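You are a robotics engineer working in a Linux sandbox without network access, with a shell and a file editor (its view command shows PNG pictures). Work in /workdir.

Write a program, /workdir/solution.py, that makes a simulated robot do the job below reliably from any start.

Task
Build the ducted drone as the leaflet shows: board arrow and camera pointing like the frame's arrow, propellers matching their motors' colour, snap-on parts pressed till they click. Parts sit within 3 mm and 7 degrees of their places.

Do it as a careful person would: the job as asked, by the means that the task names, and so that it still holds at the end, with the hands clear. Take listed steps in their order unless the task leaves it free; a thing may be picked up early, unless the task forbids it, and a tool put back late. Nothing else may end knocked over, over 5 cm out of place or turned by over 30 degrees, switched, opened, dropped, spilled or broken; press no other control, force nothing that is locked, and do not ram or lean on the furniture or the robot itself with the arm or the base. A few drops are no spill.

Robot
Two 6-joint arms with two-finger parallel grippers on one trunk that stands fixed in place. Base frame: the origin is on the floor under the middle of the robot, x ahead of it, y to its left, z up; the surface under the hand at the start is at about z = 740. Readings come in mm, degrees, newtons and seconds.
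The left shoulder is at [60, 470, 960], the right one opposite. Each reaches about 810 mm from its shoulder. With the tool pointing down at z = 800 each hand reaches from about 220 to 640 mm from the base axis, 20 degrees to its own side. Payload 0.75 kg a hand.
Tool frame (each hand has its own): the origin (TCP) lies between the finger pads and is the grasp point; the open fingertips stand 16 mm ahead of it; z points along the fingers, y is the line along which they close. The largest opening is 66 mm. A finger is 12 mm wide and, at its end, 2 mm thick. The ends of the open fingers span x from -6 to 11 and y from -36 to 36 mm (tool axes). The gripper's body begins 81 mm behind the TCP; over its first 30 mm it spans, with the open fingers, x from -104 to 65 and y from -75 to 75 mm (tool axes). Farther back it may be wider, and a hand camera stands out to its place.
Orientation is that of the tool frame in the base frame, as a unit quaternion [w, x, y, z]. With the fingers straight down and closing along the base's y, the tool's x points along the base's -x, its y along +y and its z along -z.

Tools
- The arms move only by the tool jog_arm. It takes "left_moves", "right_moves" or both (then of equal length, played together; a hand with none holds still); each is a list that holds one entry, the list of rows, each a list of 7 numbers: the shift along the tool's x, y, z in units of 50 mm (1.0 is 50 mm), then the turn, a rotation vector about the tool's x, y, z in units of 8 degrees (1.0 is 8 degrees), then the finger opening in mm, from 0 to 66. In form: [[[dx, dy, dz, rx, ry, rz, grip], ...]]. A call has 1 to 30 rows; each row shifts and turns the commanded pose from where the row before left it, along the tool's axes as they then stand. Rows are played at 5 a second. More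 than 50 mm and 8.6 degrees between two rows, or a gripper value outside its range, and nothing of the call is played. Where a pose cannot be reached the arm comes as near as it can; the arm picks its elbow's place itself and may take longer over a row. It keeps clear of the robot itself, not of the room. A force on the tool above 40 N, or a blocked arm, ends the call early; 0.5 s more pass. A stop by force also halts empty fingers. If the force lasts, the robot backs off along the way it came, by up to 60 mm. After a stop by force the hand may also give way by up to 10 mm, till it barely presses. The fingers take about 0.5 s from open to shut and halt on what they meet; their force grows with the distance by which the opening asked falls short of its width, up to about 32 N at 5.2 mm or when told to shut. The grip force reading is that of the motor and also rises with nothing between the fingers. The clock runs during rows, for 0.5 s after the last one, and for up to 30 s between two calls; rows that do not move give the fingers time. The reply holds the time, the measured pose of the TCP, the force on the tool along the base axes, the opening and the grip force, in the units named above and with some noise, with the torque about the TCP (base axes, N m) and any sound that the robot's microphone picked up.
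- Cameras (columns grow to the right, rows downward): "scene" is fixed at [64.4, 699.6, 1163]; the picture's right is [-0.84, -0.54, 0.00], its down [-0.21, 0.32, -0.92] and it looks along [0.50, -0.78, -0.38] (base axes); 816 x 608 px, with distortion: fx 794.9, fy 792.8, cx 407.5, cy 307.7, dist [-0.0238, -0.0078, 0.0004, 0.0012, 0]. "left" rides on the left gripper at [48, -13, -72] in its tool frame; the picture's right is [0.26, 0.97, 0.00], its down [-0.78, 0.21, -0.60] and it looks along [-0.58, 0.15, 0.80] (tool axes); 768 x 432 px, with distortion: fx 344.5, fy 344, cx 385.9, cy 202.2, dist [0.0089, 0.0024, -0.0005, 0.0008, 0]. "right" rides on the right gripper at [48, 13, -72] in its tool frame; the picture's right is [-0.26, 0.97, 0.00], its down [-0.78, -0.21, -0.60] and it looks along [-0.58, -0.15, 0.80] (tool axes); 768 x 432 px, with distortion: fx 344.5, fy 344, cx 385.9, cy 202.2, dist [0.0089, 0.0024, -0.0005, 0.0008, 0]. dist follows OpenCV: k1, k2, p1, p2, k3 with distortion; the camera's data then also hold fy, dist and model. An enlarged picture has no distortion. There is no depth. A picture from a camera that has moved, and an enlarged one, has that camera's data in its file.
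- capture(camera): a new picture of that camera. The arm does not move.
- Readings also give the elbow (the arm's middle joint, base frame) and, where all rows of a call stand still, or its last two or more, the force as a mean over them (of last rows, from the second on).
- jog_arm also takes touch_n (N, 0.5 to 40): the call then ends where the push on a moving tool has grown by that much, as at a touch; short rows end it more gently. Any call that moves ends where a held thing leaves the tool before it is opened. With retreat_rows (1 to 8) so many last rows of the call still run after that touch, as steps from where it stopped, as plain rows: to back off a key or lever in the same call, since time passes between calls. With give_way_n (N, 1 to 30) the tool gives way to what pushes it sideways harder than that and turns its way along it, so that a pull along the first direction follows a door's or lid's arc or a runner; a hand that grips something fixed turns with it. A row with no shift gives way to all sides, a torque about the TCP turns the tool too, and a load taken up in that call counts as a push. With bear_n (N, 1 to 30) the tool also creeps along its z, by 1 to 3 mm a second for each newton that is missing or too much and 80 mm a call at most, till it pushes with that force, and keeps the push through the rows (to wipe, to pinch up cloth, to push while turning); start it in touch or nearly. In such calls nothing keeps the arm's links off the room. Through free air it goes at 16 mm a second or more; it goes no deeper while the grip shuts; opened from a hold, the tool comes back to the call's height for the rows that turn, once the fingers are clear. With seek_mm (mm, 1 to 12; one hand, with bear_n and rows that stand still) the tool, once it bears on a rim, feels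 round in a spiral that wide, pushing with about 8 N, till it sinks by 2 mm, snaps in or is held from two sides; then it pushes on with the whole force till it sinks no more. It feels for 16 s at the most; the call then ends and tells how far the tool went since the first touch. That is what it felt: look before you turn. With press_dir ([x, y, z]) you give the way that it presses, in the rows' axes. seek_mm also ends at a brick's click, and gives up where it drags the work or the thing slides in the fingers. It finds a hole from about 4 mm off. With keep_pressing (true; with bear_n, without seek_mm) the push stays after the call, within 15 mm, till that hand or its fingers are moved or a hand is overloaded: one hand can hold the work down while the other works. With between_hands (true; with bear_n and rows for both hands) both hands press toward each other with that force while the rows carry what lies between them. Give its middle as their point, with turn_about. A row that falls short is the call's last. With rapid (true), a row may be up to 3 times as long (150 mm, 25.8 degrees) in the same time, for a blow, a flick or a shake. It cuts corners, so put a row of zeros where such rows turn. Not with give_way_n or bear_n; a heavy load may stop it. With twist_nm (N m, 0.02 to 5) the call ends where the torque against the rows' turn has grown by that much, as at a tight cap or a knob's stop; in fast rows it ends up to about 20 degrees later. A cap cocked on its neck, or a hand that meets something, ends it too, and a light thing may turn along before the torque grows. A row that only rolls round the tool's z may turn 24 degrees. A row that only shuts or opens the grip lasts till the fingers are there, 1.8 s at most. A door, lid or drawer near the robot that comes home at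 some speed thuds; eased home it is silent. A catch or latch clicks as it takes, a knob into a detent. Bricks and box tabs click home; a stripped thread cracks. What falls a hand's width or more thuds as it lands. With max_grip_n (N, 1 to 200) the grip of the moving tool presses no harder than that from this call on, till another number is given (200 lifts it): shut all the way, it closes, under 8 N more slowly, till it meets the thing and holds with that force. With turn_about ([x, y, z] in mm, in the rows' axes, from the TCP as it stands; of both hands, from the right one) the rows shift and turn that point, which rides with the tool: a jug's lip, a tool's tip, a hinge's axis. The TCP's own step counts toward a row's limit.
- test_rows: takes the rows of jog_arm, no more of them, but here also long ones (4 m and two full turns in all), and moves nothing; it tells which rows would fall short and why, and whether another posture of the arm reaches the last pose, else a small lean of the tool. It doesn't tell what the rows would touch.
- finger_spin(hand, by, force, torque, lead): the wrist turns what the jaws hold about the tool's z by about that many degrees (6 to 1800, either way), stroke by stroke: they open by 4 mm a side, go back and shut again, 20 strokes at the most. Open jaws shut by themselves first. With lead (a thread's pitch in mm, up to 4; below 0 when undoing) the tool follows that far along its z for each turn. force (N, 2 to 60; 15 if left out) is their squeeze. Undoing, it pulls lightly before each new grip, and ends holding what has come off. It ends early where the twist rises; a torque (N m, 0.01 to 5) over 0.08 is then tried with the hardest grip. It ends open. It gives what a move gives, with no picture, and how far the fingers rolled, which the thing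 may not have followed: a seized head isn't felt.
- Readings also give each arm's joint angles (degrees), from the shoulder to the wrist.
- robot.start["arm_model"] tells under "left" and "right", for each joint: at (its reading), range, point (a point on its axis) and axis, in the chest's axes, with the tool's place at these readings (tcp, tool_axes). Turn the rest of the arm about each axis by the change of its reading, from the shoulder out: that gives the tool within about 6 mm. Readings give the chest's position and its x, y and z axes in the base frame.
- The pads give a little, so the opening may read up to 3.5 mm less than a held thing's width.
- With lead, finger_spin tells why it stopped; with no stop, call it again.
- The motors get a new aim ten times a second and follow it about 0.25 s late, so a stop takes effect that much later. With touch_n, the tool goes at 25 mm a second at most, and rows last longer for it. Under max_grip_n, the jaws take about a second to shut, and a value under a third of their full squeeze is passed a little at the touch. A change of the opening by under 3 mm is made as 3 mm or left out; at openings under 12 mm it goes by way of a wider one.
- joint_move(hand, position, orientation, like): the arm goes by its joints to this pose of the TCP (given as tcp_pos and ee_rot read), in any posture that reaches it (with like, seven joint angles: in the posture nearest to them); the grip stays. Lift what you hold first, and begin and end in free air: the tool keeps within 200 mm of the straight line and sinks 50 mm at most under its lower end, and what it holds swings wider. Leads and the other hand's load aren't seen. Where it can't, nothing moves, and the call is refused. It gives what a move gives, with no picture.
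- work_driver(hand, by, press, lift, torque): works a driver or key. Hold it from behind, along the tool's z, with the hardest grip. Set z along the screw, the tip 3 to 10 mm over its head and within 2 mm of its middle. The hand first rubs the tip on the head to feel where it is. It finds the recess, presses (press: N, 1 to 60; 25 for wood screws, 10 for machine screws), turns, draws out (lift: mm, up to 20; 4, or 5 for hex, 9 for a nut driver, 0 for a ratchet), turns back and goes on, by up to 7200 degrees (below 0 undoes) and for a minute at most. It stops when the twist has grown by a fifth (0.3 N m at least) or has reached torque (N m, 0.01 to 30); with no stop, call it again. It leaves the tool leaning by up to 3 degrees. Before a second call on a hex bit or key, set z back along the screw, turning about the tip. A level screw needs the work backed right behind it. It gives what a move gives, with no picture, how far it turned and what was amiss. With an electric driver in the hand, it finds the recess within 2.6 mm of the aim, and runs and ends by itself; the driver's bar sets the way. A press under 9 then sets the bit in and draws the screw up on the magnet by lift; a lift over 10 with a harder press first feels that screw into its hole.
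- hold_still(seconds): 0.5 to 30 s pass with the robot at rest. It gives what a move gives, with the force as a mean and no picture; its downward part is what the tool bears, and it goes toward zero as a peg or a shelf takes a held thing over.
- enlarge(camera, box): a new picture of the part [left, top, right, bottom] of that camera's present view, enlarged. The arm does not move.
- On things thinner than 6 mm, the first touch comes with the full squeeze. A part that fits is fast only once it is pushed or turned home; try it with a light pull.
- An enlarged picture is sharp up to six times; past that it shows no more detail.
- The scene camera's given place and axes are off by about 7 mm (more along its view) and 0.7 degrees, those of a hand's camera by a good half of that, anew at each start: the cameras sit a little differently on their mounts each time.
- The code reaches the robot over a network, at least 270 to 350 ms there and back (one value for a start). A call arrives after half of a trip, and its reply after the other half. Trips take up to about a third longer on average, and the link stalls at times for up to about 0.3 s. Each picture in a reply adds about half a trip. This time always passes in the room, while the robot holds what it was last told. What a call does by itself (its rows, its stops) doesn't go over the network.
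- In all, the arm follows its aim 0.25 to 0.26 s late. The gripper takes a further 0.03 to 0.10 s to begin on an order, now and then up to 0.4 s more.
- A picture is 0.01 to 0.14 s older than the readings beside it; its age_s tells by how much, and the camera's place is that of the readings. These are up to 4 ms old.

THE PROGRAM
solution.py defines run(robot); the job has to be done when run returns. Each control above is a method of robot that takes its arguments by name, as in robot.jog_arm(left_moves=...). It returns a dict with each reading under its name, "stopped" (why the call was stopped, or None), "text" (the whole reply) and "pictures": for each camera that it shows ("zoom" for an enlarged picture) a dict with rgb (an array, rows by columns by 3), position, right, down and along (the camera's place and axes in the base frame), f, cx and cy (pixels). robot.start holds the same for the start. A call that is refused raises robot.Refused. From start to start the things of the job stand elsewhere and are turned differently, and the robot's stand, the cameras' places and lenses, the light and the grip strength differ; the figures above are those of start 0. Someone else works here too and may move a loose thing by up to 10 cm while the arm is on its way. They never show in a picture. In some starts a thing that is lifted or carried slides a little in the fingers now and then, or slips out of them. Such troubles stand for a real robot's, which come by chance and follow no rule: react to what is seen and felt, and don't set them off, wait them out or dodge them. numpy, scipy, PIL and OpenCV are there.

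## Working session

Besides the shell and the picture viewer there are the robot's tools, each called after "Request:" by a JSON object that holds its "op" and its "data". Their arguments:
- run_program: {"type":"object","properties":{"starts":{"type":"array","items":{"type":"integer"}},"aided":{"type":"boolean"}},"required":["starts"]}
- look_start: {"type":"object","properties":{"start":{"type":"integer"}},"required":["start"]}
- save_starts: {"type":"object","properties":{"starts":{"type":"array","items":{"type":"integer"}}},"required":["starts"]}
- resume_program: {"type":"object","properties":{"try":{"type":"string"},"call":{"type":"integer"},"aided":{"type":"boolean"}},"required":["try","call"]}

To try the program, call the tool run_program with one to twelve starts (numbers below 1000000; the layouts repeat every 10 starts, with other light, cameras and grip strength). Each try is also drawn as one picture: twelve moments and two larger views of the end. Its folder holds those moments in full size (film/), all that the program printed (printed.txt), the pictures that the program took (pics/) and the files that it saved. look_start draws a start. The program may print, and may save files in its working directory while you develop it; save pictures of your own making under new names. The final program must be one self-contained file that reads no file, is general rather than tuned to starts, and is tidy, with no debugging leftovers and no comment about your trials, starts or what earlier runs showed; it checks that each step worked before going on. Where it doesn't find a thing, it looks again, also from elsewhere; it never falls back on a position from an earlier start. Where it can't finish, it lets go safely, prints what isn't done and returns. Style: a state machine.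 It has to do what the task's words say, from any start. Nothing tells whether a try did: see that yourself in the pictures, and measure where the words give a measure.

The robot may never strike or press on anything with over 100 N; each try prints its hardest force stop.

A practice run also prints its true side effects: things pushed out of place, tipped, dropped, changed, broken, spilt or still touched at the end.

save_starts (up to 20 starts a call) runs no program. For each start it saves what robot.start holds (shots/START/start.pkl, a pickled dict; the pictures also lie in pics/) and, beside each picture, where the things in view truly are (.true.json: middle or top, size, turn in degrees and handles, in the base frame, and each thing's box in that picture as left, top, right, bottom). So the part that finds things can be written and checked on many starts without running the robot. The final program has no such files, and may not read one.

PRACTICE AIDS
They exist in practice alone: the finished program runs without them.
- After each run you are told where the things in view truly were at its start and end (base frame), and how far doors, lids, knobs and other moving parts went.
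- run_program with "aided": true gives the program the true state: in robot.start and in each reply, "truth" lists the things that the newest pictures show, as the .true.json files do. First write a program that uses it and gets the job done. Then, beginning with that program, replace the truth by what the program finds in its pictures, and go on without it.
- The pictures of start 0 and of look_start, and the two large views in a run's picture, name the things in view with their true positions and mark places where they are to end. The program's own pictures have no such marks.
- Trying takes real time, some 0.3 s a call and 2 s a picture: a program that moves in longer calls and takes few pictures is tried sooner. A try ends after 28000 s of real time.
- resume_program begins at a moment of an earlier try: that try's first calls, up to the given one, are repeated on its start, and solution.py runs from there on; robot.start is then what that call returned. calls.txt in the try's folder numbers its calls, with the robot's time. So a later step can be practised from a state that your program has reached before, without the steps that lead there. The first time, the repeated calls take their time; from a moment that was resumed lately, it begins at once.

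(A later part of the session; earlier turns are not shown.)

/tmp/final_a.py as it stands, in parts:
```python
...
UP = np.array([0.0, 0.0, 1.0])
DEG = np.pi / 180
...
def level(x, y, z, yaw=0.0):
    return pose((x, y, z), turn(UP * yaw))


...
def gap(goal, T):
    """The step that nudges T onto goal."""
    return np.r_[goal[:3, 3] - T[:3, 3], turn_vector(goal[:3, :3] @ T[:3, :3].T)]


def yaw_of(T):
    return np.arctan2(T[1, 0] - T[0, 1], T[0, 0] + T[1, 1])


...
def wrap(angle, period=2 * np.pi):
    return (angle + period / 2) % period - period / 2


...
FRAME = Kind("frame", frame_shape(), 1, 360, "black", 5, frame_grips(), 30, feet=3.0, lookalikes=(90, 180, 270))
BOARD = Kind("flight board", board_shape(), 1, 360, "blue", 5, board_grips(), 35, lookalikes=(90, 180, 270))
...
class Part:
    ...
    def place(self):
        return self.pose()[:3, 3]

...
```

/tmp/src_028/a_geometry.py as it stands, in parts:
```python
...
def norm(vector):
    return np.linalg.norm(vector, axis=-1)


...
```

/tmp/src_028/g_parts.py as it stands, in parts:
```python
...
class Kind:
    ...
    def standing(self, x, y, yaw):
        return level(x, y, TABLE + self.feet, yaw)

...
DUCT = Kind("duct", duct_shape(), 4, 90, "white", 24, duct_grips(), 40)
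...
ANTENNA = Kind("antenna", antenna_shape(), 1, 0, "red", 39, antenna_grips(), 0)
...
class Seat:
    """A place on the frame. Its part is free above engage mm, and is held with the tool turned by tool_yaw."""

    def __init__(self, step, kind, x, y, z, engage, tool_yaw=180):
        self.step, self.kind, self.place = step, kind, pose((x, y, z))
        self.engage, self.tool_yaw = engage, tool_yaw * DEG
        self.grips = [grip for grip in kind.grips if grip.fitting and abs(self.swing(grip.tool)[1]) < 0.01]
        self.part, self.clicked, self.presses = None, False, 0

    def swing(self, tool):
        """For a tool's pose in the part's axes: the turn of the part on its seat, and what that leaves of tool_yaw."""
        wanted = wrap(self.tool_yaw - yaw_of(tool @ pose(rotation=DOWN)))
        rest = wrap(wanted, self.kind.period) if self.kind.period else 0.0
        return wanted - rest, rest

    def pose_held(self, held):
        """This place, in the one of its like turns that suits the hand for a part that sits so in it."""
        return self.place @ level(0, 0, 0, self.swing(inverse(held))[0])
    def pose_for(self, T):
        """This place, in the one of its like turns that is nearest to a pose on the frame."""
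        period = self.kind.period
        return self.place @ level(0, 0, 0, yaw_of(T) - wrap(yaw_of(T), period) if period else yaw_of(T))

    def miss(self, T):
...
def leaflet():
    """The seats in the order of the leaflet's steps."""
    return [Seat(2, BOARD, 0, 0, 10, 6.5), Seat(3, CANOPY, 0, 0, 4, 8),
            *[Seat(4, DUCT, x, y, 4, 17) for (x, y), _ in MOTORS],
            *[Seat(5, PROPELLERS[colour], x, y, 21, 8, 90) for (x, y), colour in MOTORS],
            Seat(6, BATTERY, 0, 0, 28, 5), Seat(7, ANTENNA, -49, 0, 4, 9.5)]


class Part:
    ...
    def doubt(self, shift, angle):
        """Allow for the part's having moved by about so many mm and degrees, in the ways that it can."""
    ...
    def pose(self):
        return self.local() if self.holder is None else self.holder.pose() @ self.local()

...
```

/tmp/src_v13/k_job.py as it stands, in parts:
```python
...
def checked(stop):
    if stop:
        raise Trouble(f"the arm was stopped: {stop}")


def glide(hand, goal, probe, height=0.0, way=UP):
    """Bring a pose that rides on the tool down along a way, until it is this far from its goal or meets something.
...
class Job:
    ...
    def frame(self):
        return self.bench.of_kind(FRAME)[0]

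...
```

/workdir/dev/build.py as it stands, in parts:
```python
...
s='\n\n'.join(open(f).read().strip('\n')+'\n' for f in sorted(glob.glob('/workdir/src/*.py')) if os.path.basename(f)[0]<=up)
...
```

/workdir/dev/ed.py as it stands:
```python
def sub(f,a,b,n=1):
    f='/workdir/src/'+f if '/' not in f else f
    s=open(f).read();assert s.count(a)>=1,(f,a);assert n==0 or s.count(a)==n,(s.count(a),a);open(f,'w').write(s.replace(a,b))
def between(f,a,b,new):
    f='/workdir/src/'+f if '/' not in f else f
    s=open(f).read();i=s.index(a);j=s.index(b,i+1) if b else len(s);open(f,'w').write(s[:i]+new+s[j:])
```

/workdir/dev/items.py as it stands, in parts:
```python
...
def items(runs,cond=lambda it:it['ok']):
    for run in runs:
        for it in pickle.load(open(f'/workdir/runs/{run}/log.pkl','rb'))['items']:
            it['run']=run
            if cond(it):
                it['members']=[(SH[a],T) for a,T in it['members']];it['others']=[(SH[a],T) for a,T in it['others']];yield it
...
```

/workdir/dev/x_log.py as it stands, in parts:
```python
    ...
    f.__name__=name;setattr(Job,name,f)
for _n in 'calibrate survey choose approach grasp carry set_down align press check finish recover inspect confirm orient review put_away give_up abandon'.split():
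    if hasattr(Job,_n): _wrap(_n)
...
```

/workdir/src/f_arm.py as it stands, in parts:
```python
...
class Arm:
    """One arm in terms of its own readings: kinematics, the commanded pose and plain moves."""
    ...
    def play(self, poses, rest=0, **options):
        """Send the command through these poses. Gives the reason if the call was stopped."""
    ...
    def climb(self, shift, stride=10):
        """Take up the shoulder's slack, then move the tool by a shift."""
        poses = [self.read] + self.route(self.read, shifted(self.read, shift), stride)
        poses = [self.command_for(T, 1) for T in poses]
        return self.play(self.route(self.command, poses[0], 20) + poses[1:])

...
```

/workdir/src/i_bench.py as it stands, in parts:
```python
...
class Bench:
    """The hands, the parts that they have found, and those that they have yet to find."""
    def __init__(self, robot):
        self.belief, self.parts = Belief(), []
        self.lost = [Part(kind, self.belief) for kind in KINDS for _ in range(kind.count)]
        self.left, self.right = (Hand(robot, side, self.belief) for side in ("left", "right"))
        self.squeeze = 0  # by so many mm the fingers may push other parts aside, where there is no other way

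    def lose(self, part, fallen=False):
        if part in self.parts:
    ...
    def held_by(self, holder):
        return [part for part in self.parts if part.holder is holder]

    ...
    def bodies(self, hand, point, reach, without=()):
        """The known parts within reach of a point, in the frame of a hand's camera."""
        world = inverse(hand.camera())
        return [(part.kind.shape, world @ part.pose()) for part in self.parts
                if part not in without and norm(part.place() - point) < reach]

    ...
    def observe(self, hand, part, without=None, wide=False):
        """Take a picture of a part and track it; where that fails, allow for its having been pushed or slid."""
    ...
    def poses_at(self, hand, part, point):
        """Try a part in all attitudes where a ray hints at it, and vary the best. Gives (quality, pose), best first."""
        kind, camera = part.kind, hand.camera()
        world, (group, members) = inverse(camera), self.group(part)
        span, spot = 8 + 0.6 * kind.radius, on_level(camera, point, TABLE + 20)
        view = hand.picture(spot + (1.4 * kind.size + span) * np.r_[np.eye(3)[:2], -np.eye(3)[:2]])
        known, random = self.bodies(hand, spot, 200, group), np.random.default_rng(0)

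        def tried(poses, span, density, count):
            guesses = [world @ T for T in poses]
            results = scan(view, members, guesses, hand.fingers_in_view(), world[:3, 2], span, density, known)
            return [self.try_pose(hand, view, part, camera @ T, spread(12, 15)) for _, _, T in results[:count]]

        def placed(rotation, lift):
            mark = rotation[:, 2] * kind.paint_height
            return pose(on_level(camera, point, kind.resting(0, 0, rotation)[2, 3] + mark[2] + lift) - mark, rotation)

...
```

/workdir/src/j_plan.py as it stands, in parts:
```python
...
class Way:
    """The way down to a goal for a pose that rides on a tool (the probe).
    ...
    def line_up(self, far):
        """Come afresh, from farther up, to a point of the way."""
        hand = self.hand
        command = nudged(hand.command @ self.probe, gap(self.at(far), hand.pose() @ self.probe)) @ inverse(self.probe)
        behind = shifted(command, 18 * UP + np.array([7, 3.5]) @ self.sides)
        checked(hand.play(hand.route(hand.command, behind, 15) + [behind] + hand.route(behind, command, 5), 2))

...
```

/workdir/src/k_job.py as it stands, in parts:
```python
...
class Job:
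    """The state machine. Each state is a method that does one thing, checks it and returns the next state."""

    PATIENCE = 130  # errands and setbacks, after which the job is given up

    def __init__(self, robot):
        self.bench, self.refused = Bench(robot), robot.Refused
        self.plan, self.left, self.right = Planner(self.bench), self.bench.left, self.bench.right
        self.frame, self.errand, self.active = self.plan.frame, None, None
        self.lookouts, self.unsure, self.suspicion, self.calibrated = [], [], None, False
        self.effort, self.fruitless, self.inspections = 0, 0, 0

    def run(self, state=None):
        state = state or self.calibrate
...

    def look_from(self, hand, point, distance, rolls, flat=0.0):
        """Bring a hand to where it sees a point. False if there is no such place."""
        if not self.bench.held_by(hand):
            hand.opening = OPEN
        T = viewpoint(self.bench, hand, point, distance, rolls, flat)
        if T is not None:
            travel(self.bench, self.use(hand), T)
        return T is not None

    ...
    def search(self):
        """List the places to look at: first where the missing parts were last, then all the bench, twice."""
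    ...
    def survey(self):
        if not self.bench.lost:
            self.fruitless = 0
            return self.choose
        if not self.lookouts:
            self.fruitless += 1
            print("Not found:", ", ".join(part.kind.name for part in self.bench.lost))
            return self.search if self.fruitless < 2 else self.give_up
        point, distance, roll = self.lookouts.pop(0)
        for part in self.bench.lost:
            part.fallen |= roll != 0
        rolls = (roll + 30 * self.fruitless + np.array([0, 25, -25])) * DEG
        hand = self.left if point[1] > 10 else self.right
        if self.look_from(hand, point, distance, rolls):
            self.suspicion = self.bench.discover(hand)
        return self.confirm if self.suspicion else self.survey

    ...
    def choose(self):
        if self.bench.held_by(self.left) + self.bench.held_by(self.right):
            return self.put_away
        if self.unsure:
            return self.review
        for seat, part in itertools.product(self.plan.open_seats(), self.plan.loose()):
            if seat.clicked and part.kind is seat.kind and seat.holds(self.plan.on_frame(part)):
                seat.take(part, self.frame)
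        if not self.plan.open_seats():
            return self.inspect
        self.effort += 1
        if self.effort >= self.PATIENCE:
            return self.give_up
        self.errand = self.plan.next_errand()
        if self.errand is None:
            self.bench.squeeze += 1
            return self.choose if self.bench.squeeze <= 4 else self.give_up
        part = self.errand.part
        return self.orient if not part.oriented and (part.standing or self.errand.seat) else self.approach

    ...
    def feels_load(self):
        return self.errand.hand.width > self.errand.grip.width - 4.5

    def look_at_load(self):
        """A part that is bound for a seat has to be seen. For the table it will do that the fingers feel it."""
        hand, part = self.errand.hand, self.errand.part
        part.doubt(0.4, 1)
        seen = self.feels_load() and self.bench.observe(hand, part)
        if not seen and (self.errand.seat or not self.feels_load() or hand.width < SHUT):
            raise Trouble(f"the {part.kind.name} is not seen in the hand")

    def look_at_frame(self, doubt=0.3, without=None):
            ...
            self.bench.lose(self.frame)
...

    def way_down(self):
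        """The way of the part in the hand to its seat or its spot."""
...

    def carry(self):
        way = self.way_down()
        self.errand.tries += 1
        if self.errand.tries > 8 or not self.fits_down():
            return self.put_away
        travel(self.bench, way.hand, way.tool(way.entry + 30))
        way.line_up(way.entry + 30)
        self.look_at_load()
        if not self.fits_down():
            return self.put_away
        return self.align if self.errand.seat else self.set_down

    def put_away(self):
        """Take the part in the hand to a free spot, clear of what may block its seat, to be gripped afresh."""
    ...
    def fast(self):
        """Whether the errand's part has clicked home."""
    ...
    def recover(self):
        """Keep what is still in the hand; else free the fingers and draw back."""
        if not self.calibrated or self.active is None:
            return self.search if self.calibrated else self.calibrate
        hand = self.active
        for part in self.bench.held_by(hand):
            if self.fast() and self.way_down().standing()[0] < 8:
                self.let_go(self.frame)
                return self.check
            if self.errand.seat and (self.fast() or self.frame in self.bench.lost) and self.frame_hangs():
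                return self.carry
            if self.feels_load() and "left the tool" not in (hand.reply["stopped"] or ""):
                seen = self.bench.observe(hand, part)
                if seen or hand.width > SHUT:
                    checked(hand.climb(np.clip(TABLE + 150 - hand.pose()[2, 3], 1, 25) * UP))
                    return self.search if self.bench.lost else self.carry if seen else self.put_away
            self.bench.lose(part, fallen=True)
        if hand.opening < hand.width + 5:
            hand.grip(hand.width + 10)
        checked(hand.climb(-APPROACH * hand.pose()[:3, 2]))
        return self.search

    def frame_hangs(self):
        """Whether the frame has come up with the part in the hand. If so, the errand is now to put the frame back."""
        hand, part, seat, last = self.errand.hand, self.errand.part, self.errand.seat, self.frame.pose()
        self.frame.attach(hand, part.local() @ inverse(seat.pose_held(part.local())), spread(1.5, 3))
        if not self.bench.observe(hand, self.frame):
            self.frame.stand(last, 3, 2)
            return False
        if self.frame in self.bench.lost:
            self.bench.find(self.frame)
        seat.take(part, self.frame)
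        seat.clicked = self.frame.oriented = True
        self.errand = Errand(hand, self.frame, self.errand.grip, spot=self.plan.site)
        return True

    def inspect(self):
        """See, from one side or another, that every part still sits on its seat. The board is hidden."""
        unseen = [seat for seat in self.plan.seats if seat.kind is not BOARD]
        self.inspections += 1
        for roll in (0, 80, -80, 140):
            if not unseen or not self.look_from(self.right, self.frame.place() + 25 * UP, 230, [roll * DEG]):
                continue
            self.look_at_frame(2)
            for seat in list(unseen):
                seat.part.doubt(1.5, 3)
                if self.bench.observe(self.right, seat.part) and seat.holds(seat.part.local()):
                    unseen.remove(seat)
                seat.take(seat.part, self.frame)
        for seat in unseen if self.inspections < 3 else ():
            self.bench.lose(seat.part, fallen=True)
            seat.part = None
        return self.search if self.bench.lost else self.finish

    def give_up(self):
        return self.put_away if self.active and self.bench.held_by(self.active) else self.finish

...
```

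View /tmp/a.png

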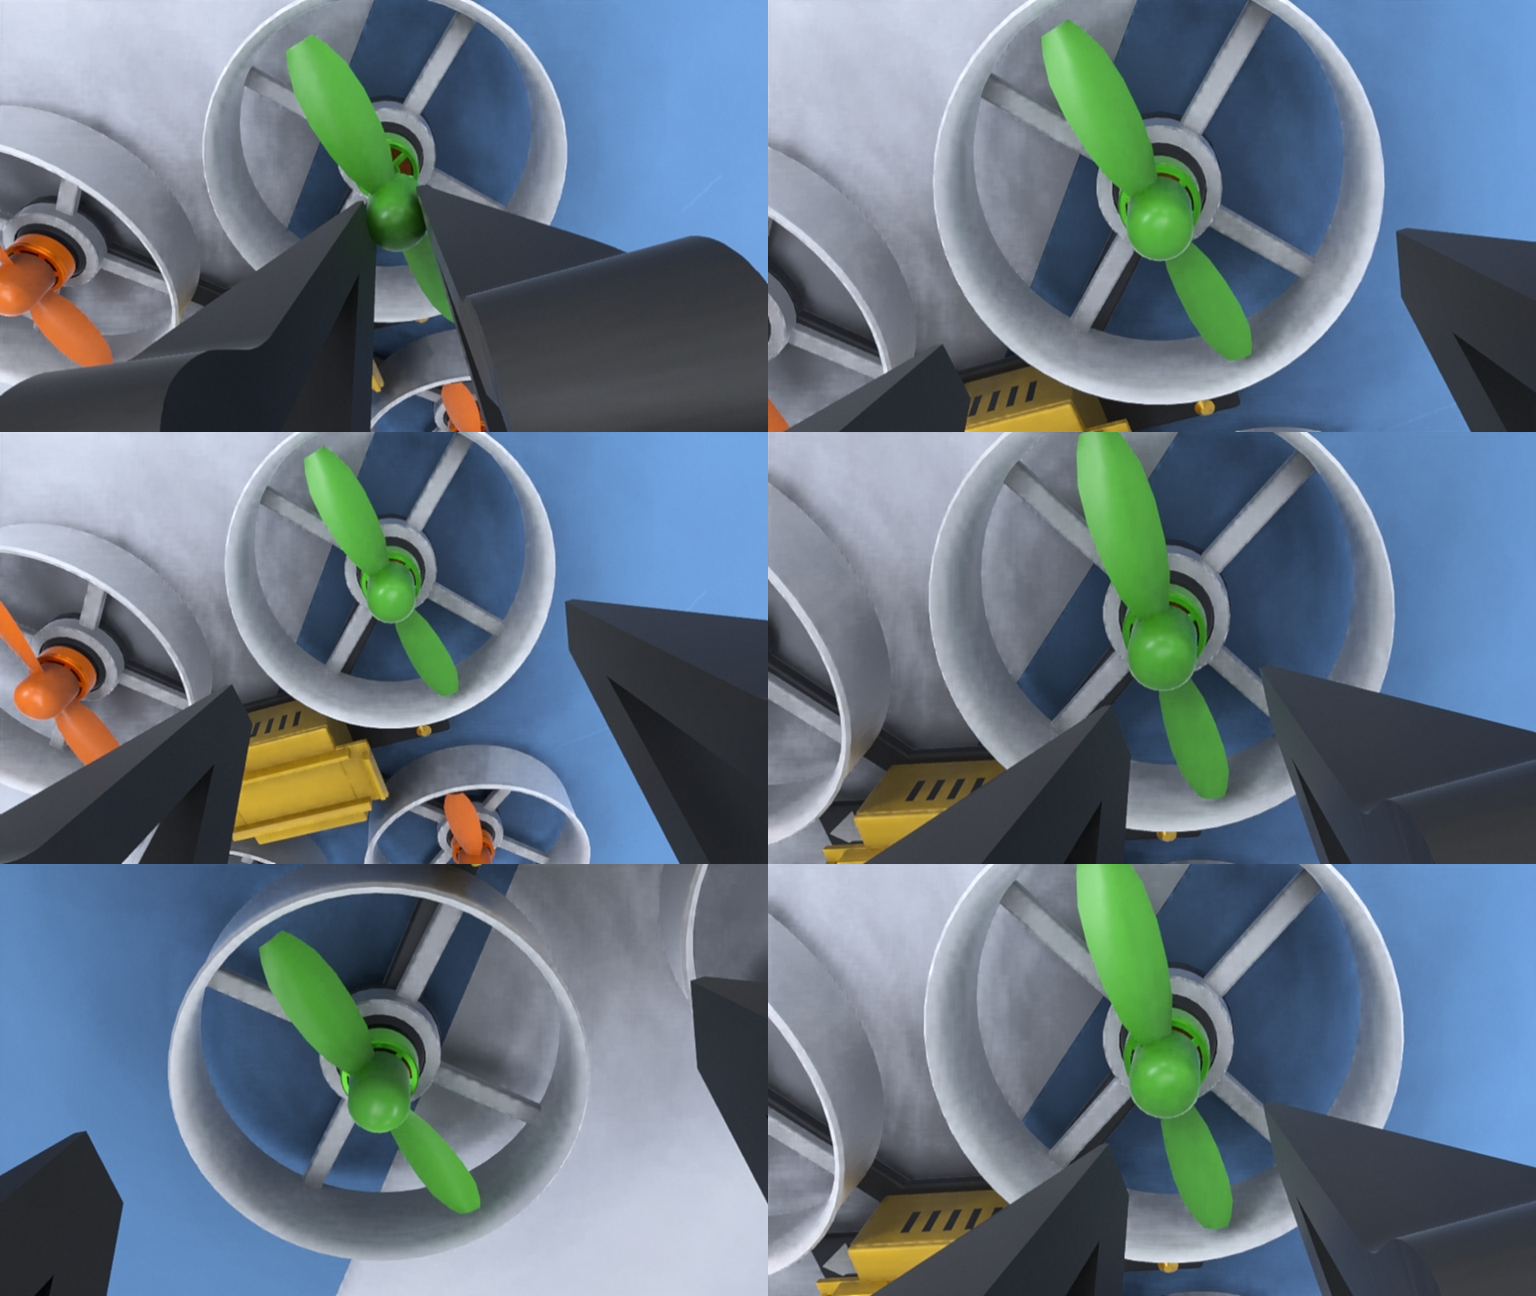

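```bash
cd /workdir; sed -n 1,158p src/g_parts.py; sed -n 55,204p src/k_job.py
```

```text
# ---------------------------------------------------------------- the parts and how to hold them

FINGERTIPS = np.array([3.65, 0.0, 16.0])  # the middle of the fingers' ends in the tool's axes
TIP_HALF_WIDTH = 5.0
LEANS = (0, 8, 15, 22, 28, 33, 38, 42)  # degrees


class Grip:
    """The tool's pose in a part's axes, and the part's pose in the tool once the fingers have shut."""

    def __init__(self, tool, width, opening, cost, fitting=False, held=None):
        self.tool, self.width, self.opening, self.cost, self.fitting = tool, width, opening, cost, fitting
        self.held = inverse(tool) if held is None else held


def pinches(height, width, yaws, cost=0.0, fitting=False, leans=LEANS, room=12):
    """Grips across a part's middle with the fingers' lowest corner at a height, upright or leaning either way."""
    grips = []
    for yaw in yaws:
        for lean in sorted({sign * lean for lean in leans for sign in (-1, 1)}):
            side = 1 if lean >= 0 else -1
            corner = FINGERTIPS + (side * TIP_HALF_WIDTH, 0, 0)
            place = pose((-side * TIP_HALF_WIDTH * max(0, 1 - abs(lean) / 35), 0, height),
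                         turn(-SIDEWAYS * lean * DEG) @ DOWN)
            tool = level(0, 0, 0, yaw * DEG) @ place @ pose(-corner)
            grips.append(Grip(tool, width, width + room, cost, fitting and lean == 0))
    return grips


def wall_grips():
    """Grips of a duct's wall from above. Leaning fingers tip the duct up about that wall as they shut."""
    grips = []
    for yaw in range(0, 360, 15):
        for side in (-1, 1):
            wall = level(0, 0, 0, yaw * DEG) @ pose((0, -side * 41.8, 19), DOWN)
            behind = pose(6 * UP - FINGERTIPS)
            for lean in LEANS[:6]:
                tool = wall @ pose(rotation=turn((-side * lean * DEG, 0, 0))) @ behind
                grips.append(Grip(tool, 1.6, 20, 2 + (lean / 15) ** 2, held=inverse(wall @ behind)))
    return grips


def all_round(site, width, depths, cost=6.0, room=12):
    """Grips along the y axis of a pose on a part, from every side, with the fingertips so far past its origin."""
    return [Grip(site @ pose(rotation=turn(SIDEWAYS * pitch * DEG)) @ flip @ pose(depth * UP - FINGERTIPS),
                 width, min(width + room, OPEN), cost - 0.2 * depth)
            for pitch in np.arange(0, 360, 7.5) for flip in (np.eye(4), FLIP) for depth in depths]


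def sites(x, y, z, yaws):
    """Poses at a point of a part that is turned through some angles, each with a level y axis."""
    return [level(0, 0, 0, yaw * DEG) @ pose((x, y, z)) for yaw in yaws]


def upright_site(x, z):
    return pose((x, 0, z), aligning(SIDEWAYS, UP))


def frame_grips():
    grips = pinches(-1.2, 47.5, (0, 180)) + pinches(4.8, 37.7, (90, 270), cost=1)
    for (x, y), _ in MOTORS:
        grips += all_round(level(x, y, 16, np.arctan2(y, x) + np.pi / 2), 17.2, (3,), cost=12)
    return grips


def board_grips():
    grips = pinches(3.2, 16.2, (0, 180), fitting=True) + all_round(pose((0, 0, 8)), 16.2, (1, 3))
    return grips + [grip for site in sites(0, 0, 1, (0, 90)) for grip in all_round(site, 34, (2, 5), cost=7)]


def canopy_grips():
    grips = pinches(11, 43, (0, 180), fitting=True, room=16) + all_round(pose((0, 0, 13)), 43, (-6, 0, 4))
    return grips + all_round(level(5.8, 0, 12.7, np.pi / 2), 54.3, (0, 3), cost=8)


def duct_grips():
    grips = pinches(2.2, 27.1, (0, 90, 180, 270), fitting=True, leans=(0,), room=10) + wall_grips()
    walls = sites(0, 41.8, 20, range(0, 360, 20)) + sites(0, 41.8, 6, range(0, 360, 30))
    return grips + [grip for site in walls for grip in all_round(site, 3, (0, 4), room=16)]


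def propeller_grips():
    grips = pinches(5.7, 12.9, (90, 270), fitting=True) + pinches(5.7, 12.9, (72, 108, 252, 288), cost=0.7)
    grips += pinches(7.9, 12.9, range(0, 360, 15), cost=4, leans=LEANS[2:])
    grips += [grip for site in sites(0, 0, 10, range(0, 180, 15)) for grip in all_round(site, 12.9, (0, 2))]
    grips += [grip for site in sites(0, 0, 5, (60, 90, 120)) for grip in all_round(site, 12.9, (1, 3), cost=7)]
    blades = [level(0, side * y, 4.2, np.pi / 2) for y in (15, 22, 28, 34) for side in (-1, 1)]
    grips += [grip for site in blades for grip in all_round(site, 11.3, (2, 3.5), cost=11, room=8)]
    return grips + all_round(upright_site(0, 8), 16, (2,), cost=9)


def battery_grips():
    grips = pinches(7.5, 18.5, (0, 180), fitting=True) + all_round(level(0, 0, 9, np.pi / 2), 57.7, (0, 3))
    for x in (0, -18, 18):
        for site in (pose((x, 0, 9)), upright_site(x, 9)):
            grips += all_round(site, 18.3, (-2, 2), cost=6 + abs(x) / 9)
    return grips


def antenna_grips():
    grips = pinches(32.5, 16, range(0, 360, 15), fitting=True, room=18)
    for z, width, cost in ((38, 16, 6), (6, 14, 8)):
        for site in sites(0, 0, z, range(0, 180, 15)):
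            grips += all_round(site, width, (1.5, 3.5), cost, room=14)
    return grips + all_round(upright_site(0, 22.8), 45.5, (2,), cost=12)


class Kind:
    """A sort of part. It looks the same every period degrees and shows its paint at about paint_height.

    Let go with a lean of up to steady degrees, it comes to stand.
    """

    def __init__(self, name, shape, count, period, paint, paint_height, grips, steady, feet=0.0, lookalikes=()):
        self.name, self.shape, self.count, self.period = name, shape, count, period * DEG
        self.paint, self.paint_height, self.grips, self.steady = paint, paint_height, grips, steady * DEG
        self.feet, self.lookalikes, self.cloud = feet, lookalikes, shape.cloud(1.5)
        self.radius, self.top = norm(shape.points[:, :2]).max(), shape.points[:, 2].max()
        self.size, self.middle = max(self.radius, self.top / 2), UP * self.top / 2

    def standing(self, x, y, yaw):
        return level(x, y, TABLE + self.feet, yaw)

    def resting(self, x, y, rotation):
        """Its pose where it touches the table in an attitude."""
        return pose((x, y, TABLE + self.feet - (self.shape.points @ rotation[2]).min()), rotation)

    def alike(self, A, B, within=4.0):
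        """Whether two poses of it come to much the same."""
        step = inverse(A) @ B
        swing = abs(wrap(yaw_of(step), self.period)) if self.period and self is not DUCT else 0
        return norm(carry(step, self.middle) - self.middle) < within and max(lean_of(step), swing) < 15 * DEG

    def yaws(self, stride):
        """Turns about its own axis that move its rim by about stride mm from one to the next."""
        count = round(self.period / min(30 * DEG, stride / self.radius))
        return np.linspace(0, self.period, max(1, count), endpoint=False)

    def attitudes(self):
        """Rotations in which it might lie after a fall. The wide frame cannot tip far."""
        leans = [0, 15] if self.radius > 80 else np.linspace(0, 180, 9 if self.period else 13)
        most = 2 * max(len(leans) - 2, 7)
        return [turn(UP * bearing) @ turn(SIDEWAYS * lean * DEG) @ turn(UP * (yaw - bearing))
                for lean in leans for yaw in self.yaws(14)
                for bearing in np.linspace(0, 2 * np.pi, max(1, round(most * np.sin(lean * DEG))), endpoint=False)]


FRAME = Kind("frame", frame_shape(), 1, 360, "black", 5, frame_grips(), 30, feet=3.0, lookalikes=(90, 180, 270))
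BOARD = Kind("flight board", board_shape(), 1, 360, "blue", 5, board_grips(), 35, lookalikes=(90, 180, 270))
CANOPY = Kind("canopy", canopy_shape(), 1, 360, "yellow", 18, canopy_grips(), 28, lookalikes=(180,))
DUCT = Kind("duct", duct_shape(), 4, 90, "white", 24, duct_grips(), 40)
PROPELLERS = {colour: Kind(colour + " propeller", propeller_shape(colour), 2, 180, colour, 5, propeller_grips(), 15)
              for colour in ("orange", "green")}
BATTERY = Kind("battery", battery_shape(), 1, 180, "black", 12, battery_grips(), 22)
ANTENNA = Kind("antenna", antenna_shape(), 1, 0, "red", 39, antenna_grips(), 0)
KINDS = [FRAME, DUCT, BOARD, CANOPY, BATTERY, *PROPELLERS.values(), ANTENNA]


    """One part to be taken by a hand and put on a seat, or on the table at a pose."""

    def __init__(self, hand, part, grip, seat=None, spot=None):
        self.hand, self.part, self.grip, self.seat, self.spot = hand, part, grip, seat, spot
        self.tries, self.clung = 0, False


class Planner:
    """Knows the leaflet and the building site, and gives the next errand."""

    def __init__(self, bench):
        self.bench, self.left, self.right = bench, bench.left, bench.right
        self.frame = next(part for part in bench.lost if part.kind is FRAME)
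        self.seats, self.site = leaflet(), None

    def open_seats(self):
        return [seat for seat in self.seats if seat.part is None]

    def loose(self):
        fitted = [seat.part for seat in self.seats]
        return [part for part in self.bench.parts if part not in fitted and part is not self.frame]

    def on_frame(self, part):
        return inverse(self.frame.pose()) @ part.pose()

    def in_the_way(self, site):
        """The loose parts that have tumbled, or that stand on the ground of the finished drone."""
        discs = carry(site, [(0, 0, 0)] + [(x, y, 0) for (x, y), _ in MOTORS])
        return [part for part in self.loose() if not part.standing
                or norm((discs - part.middle())[:, :2]).min() < DUCT.radius + part.kind.size + 12]

    def workable(self, T, spare=0.0):
        """Whether the right hand can do all that is left on a frame at a pose, with so many mm to spare."""
        tools = [T @ seat.pose_held(seat.grips[0].held) @ seat.grips[0].tool for seat in self.open_seats()]
        return (norm(T[:2, 3] - HANDOVER) > 170 + spare and norm(T[:2, 3] - SITE) < 130 - spare
                and abs(wrap(yaw_of(T) - self.right.bearing(T[:3, 3]) - np.pi)) < 35 * DEG
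                and all(self.right.reaches(shifted(tool, z * UP), 0.6 + spare / 12) for tool in tools for z in (0, 60))
                and all(carry(tool, GRIPPER_CLOUD)[:, 0].min() > ROBOT_FRONT + 10 + spare for tool in tools))

    def choose_site(self):
        spots = SITE + np.mgrid[-20:81:10, -80:41:10].reshape(2, -1).T
        spots = spots[(self.right.distance(spots) < 478) & (norm(spots - HANDOVER) > 190)]
        sites = [FRAME.standing(*spot, self.right.bearing(spot) + np.pi) for spot in spots]
        sites.sort(key=lambda site: 60 * len(self.in_the_way(site)) + norm(site[:2, 3] - SITE))
        return next((site for site in sites if self.workable(site, 15)), sites[0])

    def next_errand(self):
        placed = self.frame.standing and self.frame.oriented and self.workable(self.frame.pose())
        if placed:
            self.site = self.frame.pose()
        elif self.site is None or self.bench.held_by(self.frame) or norm(self.site[:2, 3] - self.frame.place()[:2]) < 5:
            self.site = self.choose_site()
        blocking, errand = self.in_the_way(self.site), None
        step = [seat for seat in self.open_seats() if seat.step == self.open_seats()[0].step]
        if placed and len(blocking) < 2:
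            errand = self.fitting(blocking or self.loose(), step)
        if not placed and not blocking:
            errand = self.delivery(self.frame)
        parts = blocking or ([part for part in self.loose() if part.kind is step[0].kind] if placed else [self.frame])
        return errand or self.relay(parts) or self.clearing(parts)

    def fitting(self, parts, seats):
        """An errand that brings one of some parts to the first seat of a step, or to one that it lies on already."""
        for part in sorted(parts, key=lambda part: norm(part.place()[:2] - HANDOVER)):
            own = [seat for seat in seats if seat.kind is part.kind]
            near = [seat for seat in own if seat.miss(self.on_frame(part))[0] < 8]
            errand = self.delivery(part, (near or own)[0]) if own else None
            if errand:
                return errand
        return None

    def last_grip(self, room, place, seat):
        """A grip with which the right hand can take a part from a place to its seat, or the frame to the site."""
        if seat:
            return next(room.grips(self.right, place, seat.grips), None)
        return next((grip for grip in itertools.islice(room.grips(self.right, place), 12)
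                     if room.allows(self.right, self.site @ grip.tool, grip)), None)

    def delivery(self, part, seat=None):
        grip = self.last_grip(Room(self.bench, part), part.pose(), seat)
        return grip and Errand(self.right, part, grip, seat, None if seat else self.site)

    def relay(self, parts, keep_out=()):
        """An errand that brings one of these parts to a free spot, if possible one from which it can be delivered."""
        options = sorted(itertools.product((self.left, self.right), parts),
                         key=lambda option: option[0].distance(option[1].place()))
        for hand, part in options:
            room = Room(self.bench, part)
            for grip in itertools.islice(room.grips(hand, part.pose()), 4):
                spot = self.spot_for(hand, room, grip, grip.held, keep_out)
                if spot is not None:
                    return Errand(hand, part, grip, spot=spot)
        return None

    def clearing(self, parts):
        """An errand that takes a neighbour away from one of these parts."""
        def gaps(other):
            return [norm((other.place() - part.place())[:2]) - other.kind.radius - part.kind.radius
                    for part in parts if part is not other] or [np.inf]

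        keep_out = [(part.place(), part.kind.radius + 35) for part in parts]
        for other in sorted(self.loose(), key=lambda other: min(gaps(other))):
            errand = self.relay([other], keep_out) if min(gaps(other)) < 45 else None
            if errand:
                return errand
        return None

    def spot_for(self, hand, room, grip, held, keep_out=(), away=0.0):
        """Where to put a part that sits so in a hand: about so far away, and as upright as the hand can lean for it."""
        part, kind = room.part, room.part.kind
        seat = next((seat for seat in self.seats if seat.kind is kind), None)
        if seat:
            keep_out = [*keep_out, (self.site[:3, 3], DRONE_RADIUS)] + [(HANDOVER, 45)] * (hand is self.right)
        others = [other for other in self.bench.parts if other is not part and other.holder is not part]
        spots = free_spots(others, kind.size + 18, keep_out)
        if part.standing:
            spots = spots[(self.right.distance(spots) < 555) & (self.right.distance(spots) > 300)]
            spots = spots[norm(spots - part.place()[:2]) > 15]
            aim, leans = HANDOVER if hand is self.left else part.place()[:2], [STEEPEST]
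        else:
            spots = spots[(hand.distance(spots) < 520) & (hand.distance(spots) > 330)]
            aim, leans = part.place()[:2], np.array([52, 45, 38, 30, 15]) * DEG
        spots = spots[np.argsort(np.abs(norm(spots - aim) - away))]
        spots = spots[:40] if part.standing else spots[:240:6]
        fingers = inverse(held)[:3, 2]
        for lean, spot in itertools.product(leans, spots):
            tilt = turn(unit(np.cross(fingers, -UP)) * max(tool_lean(inverse(held)) - lean, 0))
            now = yaw_of(part.pose() @ pose(rotation=tilt.T)) + hand.bearing(spot) - hand.bearing(part.place())
            sideways = hand.bearing(spot) + np.pi / 2 - np.arctan2(fingers[1], fingers[0])
            yaws = now + np.array([0, 30, -30, 60, -60, 90, -90]) * DEG
            if not part.standing and norm(fingers[:2]) > 0.3:
                yaws = sideways + np.array([0, 180, 30, 150, -30, -150]) * DEG
            for yaw in yaws:
                place = kind.resting(*spot, turn(UP * yaw) @ tilt)
                if (room.allows(hand, place @ inverse(held), grip, 1.5)
                        and (not part.standing or self.last_grip(room, place, seat))):
                    return place
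        return None

    def any_spot(self, hand, part):
        """Where to lay a part down under upright fingers: near by, and as free of the others as can be."""
        others = [other for other in self.bench.parts if other not in self.bench.load(hand)]
        spots = free_spots([], 0)
        spots = spots[(hand.distance(spots) < 520) & (hand.distance(spots) > 330)]
        room = np.min([norm(spots - other.place()[:2]) - other.kind.radius for other in others], 0)
        spot = spots[np.argmax(np.minimum(room, part.kind.size + 18) - norm(spots - part.place()[:2]) / 100)]
        return part.kind.resting(*spot, (hand.posed(np.r_[spot, TABLE]) @ part.local())[:3, :3])


# ---------------------------------------------------------------- the job
```

```bash
cd /workdir; python3 - <<'E'
import re,glob,numpy as np,collections
D=collections.defaultdict(list);cpu=[];nf=0;na=0;back=0
for f in glob.glob('runs/03[012]_*/log.txt')+glob.glob('runs/02[5-8]_*/log.txt'):
    kind=None;st=None;k=0
    for l in open(f):
        m=re.match(r'([A-Z_]+) c\d+ t=\S+ cpu=(\d+) ?(.*)',l)
        if m:
            if m[1]=='CARRY' and st in('ALIGN','PRESS'): back+=1
            st=m[1];k=0;c=int(m[2])
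            if st=='APPROACH':kind=m[3].split(' at ')[0].split()[-1]
            na+=st=='ALIGN'
        if 'frame is not where' in l: nf+=1;print(f,st,kind)
        if st=='ALIGN' and 'glide to' in l:
            k+=1
            if k==2:D[kind].append([float(x) for x in re.search(r'ang \[(.*)\]',l)[1].split()])
    cpu.append(c)
for k,v in D.items():
    v=np.array(v);n=np.linalg.norm(v,axis=1);print(k,len(v),np.percentile(n,[50,90,99]).round(1),np.sort(n)[-5:].round(1))
print(sorted(cpu),nf,na,back)
E
cat dev/ed.py; grep -n "^import\|^from\|^SURE\|^SEEN\|^APPROACH\|^SHUT\|^FIRM" src/*.py; sed -n 1,22p src/a_geometry.py
```

```text
board 52 [0.3 0.5 0.7] [0.5 0.5 0.5 0.6 0.9]
canopy 51 [0.5 1.  2.3] [1.  1.  1.1 1.2 3.4]
duct 247 [0.5 0.9 1.5] [1.5 1.5 1.6 1.6 1.7]
propeller 194 [0.6 1.1 1.7] [1.6 1.6 1.7 1.8 3. ]
battery 49 [0.5 1.  7.3] [1.1 1.4 1.5 6.1 8.4]
antenna 57 [0.4 0.9 1.5] [1.  1.  1.3 1.5 1.6]
[63, 63, 63, 64, 66, 69, 71, 71, 73, 73, 73, 73, 73, 75, 75, 76, 78, 79, 83, 84, 87, 89, 91, 99, 100, 102, 102, 104, 106, 116, 116, 120, 121, 144, 145, 154, 172, 198, 206, 219, 246, 264, 311, 320, 323, 329, 413, 664] 0 654 106
def sub(f,a,b,n=1):
    f='/workdir/src/'+f if '/' not in f else f
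    s=open(f).read();assert s.count(a)>=1,(f,a);assert n==0 or s.count(a)==n,(s.count(a),a);open(f,'w').write(s.replace(a,b))
def between(f,a,b,new):
    f='/workdir/src/'+f if '/' not in f else f
    s=open(f).read();i=s.index(a);j=s.index(b,i+1) if b else len(s);open(f,'w').write(s[:i]+new+s[j:])
src/a_geometry.py:8:import copy
src/a_geometry.py:9:import heapq
src/a_geometry.py:10:import itertools
src/a_geometry.py:11:import re
src/a_geometry.py:13:import cv2
src/a_geometry.py:14:import numpy as np
src/a_geometry.py:15:from scipy.spatial import cKDTree
src/a_geometry.py:16:from scipy.spatial.transform import Rotation
src/d_vision.py:21:SEEN, SURE = 0.4, 0.55  # the least quality of a fit that counts as a sighting, and of one that needs no second look
src/j_plan.py:5:APPROACH = 42.0  # a grip is looked at, and approached, from this far back along the fingers
src/j_plan.py:8:FIRM = 18.0  # an upward force of so many newtons is more than the joints' friction
"""Builds the ducted drone in the order of its leaflet: board, canopy, ducts, propellers, battery, antenna.

The parts are found by fitting painted models of them to the pictures of the hand cameras. One Kalman filter keeps their
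poses together with the errors of the arms' readings and of the cameras' mounts. The right hand stands the frame on a
site that it reaches well and fits each part there; the left hand brings over the parts that lie beyond the right one.
Job, at the end of this file, is the state machine.
"""
import copy
import heapq
import itertools
import re

import cv2
import numpy as np
from scipy.spatial import cKDTree
from scipy.spatial.transform import Rotation

# ---------------------------------------------------------------- geometry
# Poses are 4x4 matrices, lengths are mm, and angles are radians unless a name says otherwise.

TABLE = 740.0
UP = np.array([0.0, 0.0, 1.0])
```

```bash
cd /workdir; cp -r src /workdir/dev/src_033; python3 - <<'E'
import sys;sys.path.insert(0,'dev')
from ed import *
# round seats take their part in any turn
sub('g_parts.py','''    """A place on the frame. Its part is free above engage mm, and is held with the tool turned by tool_yaw."""

    def __init__(self, step, kind, x, y, z, engage, tool_yaw=180):
        self.step, self.kind, self.place = step, kind, pose((x, y, z))
        self.engage, self.tool_yaw = engage, tool_yaw * DEG
''','''    """A place on the frame. Its part is free above engage mm, and is held with the tool turned by tool_yaw.

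    A circular seat holds its part in whatever turn that comes down.
    """

    def __init__(self, step, kind, x, y, z, engage, tool_yaw=180, circular=False):
        self.step, self.kind, self.place = step, kind, pose((x, y, z))
        self.engage, self.tool_yaw, self.circular = engage, tool_yaw * DEG, circular
''')
sub('g_parts.py','''        period = self.kind.period
        return self.place @ level(0, 0, 0, yaw_of(T) - wrap(yaw_of(T), period) if period else yaw_of(T))
''','''        return self.place @ level(0, 0, 0, yaw_of(T) - (0 if self.circular else wrap(yaw_of(T), self.kind.period)))
''')
sub('g_parts.py','Seat(4, DUCT, x, y, 4, 17)','Seat(4, DUCT, x, y, 4, 17, circular=True)')
sub('g_parts.py','x, y, 21, 8, 90)','x, y, 21, 8, 90, circular=True)')
sub('g_parts.py','Seat(7, ANTENNA, -49, 0, 4, 9.5)','Seat(7, ANTENNA, -49, 0, 4, 9.5, circular=True)')
# the hunt for fallen parts is bounded
sub('i_bench.py','''        self.squeeze = 0  # by so many mm the fingers may push other parts aside, where there is no other way
''','''        self.squeeze = 0  # by so many mm the fingers may push other parts aside, where there is no other way
        self.hunts = 0  # so many shapes have been tried in all attitudes, which is slow
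''')
sub('i_bench.py','''        known, random = self.bodies(hand, spot, 200, group), np.random.default_rng(0)
''','''        known, random = self.bodies(hand, spot, 200, group), np.random.default_rng(0)
        self.hunts += len(members)
''')
sub('k_job.py','''    PATIENCE = 130  # errands and setbacks, after which the job is given up
''','''    PATIENCE = 130  # errands and setbacks, after which the job is given up
    HUNTS = 160  # after so many hunts for fallen parts, only standing ones are looked for
''')
sub('k_job.py','''            part.fallen |= roll != 0
''','''            part.fallen = (part.fallen or roll != 0) and self.bench.hunts < self.HUNTS
''')
# whichever hand holds something lets go
sub('k_job.py','''    def look_from(self, hand, point''','''    def loaded(self):
        """The hand that holds a part, if either does."""
        return next((hand for hand in (self.left, self.right) if self.bench.held_by(hand)), None)

    def look_from(self, hand, point''')
sub('k_job.py','''        if self.bench.held_by(self.left) + self.bench.held_by(self.right):
''','''        if self.loaded():
''')
sub('k_job.py','self.put_away if self.active and self.bench.held_by(self.active) else','self.put_away if self.loaded() else')
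sub('k_job.py','''        hand = self.active
        if hand and self.bench.held_by(hand):
''','''        hand = self.loaded()
        if hand:
''')
# a part leaves its seat only by a trial pull
sub('k_job.py','''    def carry(self):
        way = self.way_down()
''','''    def engaged(self):
        """Whether the part in the hand reaches into its seat."""
        far, aside = self.way_down().standing()
        return bool(self.errand.seat) and far < self.errand.seat.engage and norm(aside) < 8

    def withdraw(self):
        """Lift the part off its seat. If the frame comes up with it, it is fast after all, and both go back down."""
        hand, seat = self.errand.hand, self.errand.seat
        back = Way(hand, hand.pose(), np.eye(4), entry=10)
        checked(hand.climb((seat.engage + 30) * UP))
        self.frame.doubt(1, 0.7)
        if self.bench.observe(hand, self.frame):
            return self.carry
        back.line_up(14)
        back.glide(0)
        seat.clicked = True
        return self.press

    def carry(self):
        if self.engaged():
            return self.withdraw
        way = self.way_down()
''')
sub('k_job.py','''            if self.errand.seat and (self.fast() or self.frame in self.bench.lost) and self.frame_hangs():
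                return self.carry
            if self.feels_load() and "left the tool" not in (hand.reply["stopped"] or ""):
                seen''','''            if self.feels_load() and "left the tool" not in (hand.reply["stopped"] or ""):
                if self.engaged():
                    return self.withdraw
                seen''')
between('k_job.py','    def frame_hangs(self):','    def inspect(self):','')
# a part that has turned in the fingers is lined up afresh
sub('k_job.py','''        self.look_at_load()
        self.look_at_frame()
        far, aside = self.way_down().glide(seat.engage + 2)
''','''        self.look_at_load()
        self.look_at_frame()
        if norm(gap(self.way_down().goal, self.errand.part.pose())[3:]) > (3 + 0.5 * self.errand.tries) * DEG:
            return self.carry
        far, aside = self.way_down().glide(seat.engage + 2)
''')
E
diff -r dev/src_033 src | grep -c '^[<>]'; grep -n "pose_for\|\.miss(\|holds(" src/*.py; cat dev/x_shift.py | head -30; cat dev/x_drop.py; cat dev/build.py
```

```text
75
src/g_parts.py:181:    def pose_for(self, T):
src/g_parts.py:187:        step = gap(T, self.pose_for(T))
src/g_parts.py:190:    def holds(self, T):
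src/g_parts.py:192:        return max(self.miss(T) / np.array([2.2, 2.2, 5])) < (2 if self.clicked else 1)
src/k_job.py:120:            near = [seat for seat in own if seat.miss(self.on_frame(part))[0] < 8]
src/k_job.py:322:            return self.miss(part)
src/k_job.py:333:                return self.miss(part)
src/k_job.py:337:        return self.miss(part, fallen=True)
src/k_job.py:345:            if seat.clicked and part.kind is seat.kind and seat.holds(self.plan.on_frame(part)):
src/k_job.py:371:            return self.miss(part)
src/k_job.py:396:        seated = seat and seat.holds(self.plan.on_frame(part))
src/k_job.py:508:        return self.miss(part, fallen=True)
src/k_job.py:549:            part.attach(self.frame, seat.pose_for(part.local()), spread(0.7, 1.2))
src/k_job.py:552:            return self.miss(part)
src/k_job.py:553:        if seat.holds(part.local()) and (seat.clicked or seat.kind is BOARD or seat.presses > 2):
src/k_job.py:594:                if self.bench.observe(self.right, seat.part) and seat.holds(seat.part.local()):
# ---- dev: falsifies the believed place of a part once, as if it had been moved unseen
SHIFTS=[((418,-257),(430,-352)),((469,-291),(455,-405)),((462,-289),(430,-415))]
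_choose=Job.choose
def choose(s):
    if not hasattr(s,'shifted'):
        s.shifted=True
        for a,b in SHIFTS:
            for p in s.bench.parts:
                if p.kind is DUCT and norm(p.place()[:2]-a)<14 and s.shifted is True:
                    print('SHIFT',p.place(),b);p.stand(level(*b,0,yaw_of(p.pose())),1,1);s.shifted=1
    return _choose(s)
Job.choose=choose
DROPS=dict(frame=0,board=.6,canopy=.6,duct=.15,propeller=.4,battery=.9,antenna=.9);LIFT=(15,50);TWIST=12
# build.py [dev-script ...]: writes solution.py from src (and appends dev scripts)
import sys,glob,os
up=os.environ.get('UPTO','z')
s='\n\n'.join(open(f).read().strip('\n')+'\n' for f in sorted(glob.glob('/workdir/src/*.py')) if os.path.basename(f)[0]<=up)
for f in sys.argv[1:]: s+='\n\n'+open(f).read()
compile(s,'solution.py','exec')
open('/workdir/solution.py','w').write(s);print(len(s.splitlines()),'lines')
```

```bash
cd /workdir; python3 - <<'E'
import sys;sys.path.insert(0,'dev')
from ed import *
sub('k_job.py','np.eye(4), entry=10)','np.eye(4), entry=seat.engage)')
sub('k_job.py','back.line_up(14)','back.line_up(seat.engage + 12)')
E
cat > dev/x_deaf.py <<'E'
# ---- dev: falsifies the program's own beliefs (unheard clicks, misjudged seats, turned parts, an unfindable frame)
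# seats: 0 board 1 canopy 2-5 ducts 6-9 propellers 10 battery 11 antenna; keyed by where the board lies
PLANS={(426,-342):dict(deaf=[1,6,10],turn=[3,7],roll=[8]),(467,-438):dict(deaf=[2,9,11],turn=[9,5],roll=[1]),
       (468,-388):dict(deaf=[5,7],turn=[7,6],roll=[10,2]),(449,-356):dict(deaf=[3,8,10],turn=[8],roll=[0]),
       (461,-423):dict(deaf=[4,9],turn=[9],roll=[6]),(365,-378):dict(blind=10)}
CPU=2200;_S=dict(plan=None,lied=set(),rolled=set(),blind=False)
def _no(s):
    e=_JOB.errand;return _JOB.plan.seats.index(e.seat) if e and e.seat else -1
def _in(key,n): return n in (_S['plan'] or {}).get(key,())
_choose=Job.choose
def choose(s):
    if _S['plan'] is None:
        b=next(p for p in s.bench.parts if p.kind is BOARD).place()[:2]
        _S['plan']=next((v for k,v in PLANS.items() if norm(b-k)<18),{});print('PLAN',_S['plan'])
    return _choose(s)
Job.choose=choose
_listen=Arm.listen
def listen(s,reply):
    if not ('_JOB' in globals() and _in('deaf',_no(s))): _listen(s,reply)
Arm.listen=listen
_holds=Seat.holds
def holds(s,T):
    n=_JOB.plan.seats.index(s)
    if _LOG['state']=='grasp' and _in('deaf',n) and s.presses and n not in _S['lied']:
        _S['lied'].add(n);print('LIE',n);return False
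    return _holds(s,T)
Seat.holds=holds
_ph=Seat.pose_held
def pose_held(s,held):
    return _ph(s,held)@level(0,0,0,16*DEG*(_in('turn',_JOB.plan.seats.index(s)) and not s.presses))
Seat.pose_held=pose_held
_lal=Job.look_at_load
def look_at_load(s):
    n=_no(s)
    if _LOG['state']=='align' and _in('roll',n) and n not in _S['rolled']:
        _S['rolled'].add(n);print('ROLL',n);s.right.play([s.right.command@level(0,0,0,8*DEG)],3)
    if _LOG['state']=='align' and n==(_S['plan'] or {}).get('blind') and not _S['blind']: _S['blind']=True;print('BLIND')
    return _lal(s)
Job.look_at_load=look_at_load
_trk=Bench.track
def track(s,hand,view,part,*a,**k):
    return False if _S['blind'] and part.kind is FRAME else _trk(s,hand,view,part,*a,**k)
Bench.track=track
E
sed -i "s/orient review put_away/orient review withdraw put_away/" dev/x_log.py; python3 dev/build.py dev/x_deaf.py dev/x_log.py
```

```text
2541 lines
```

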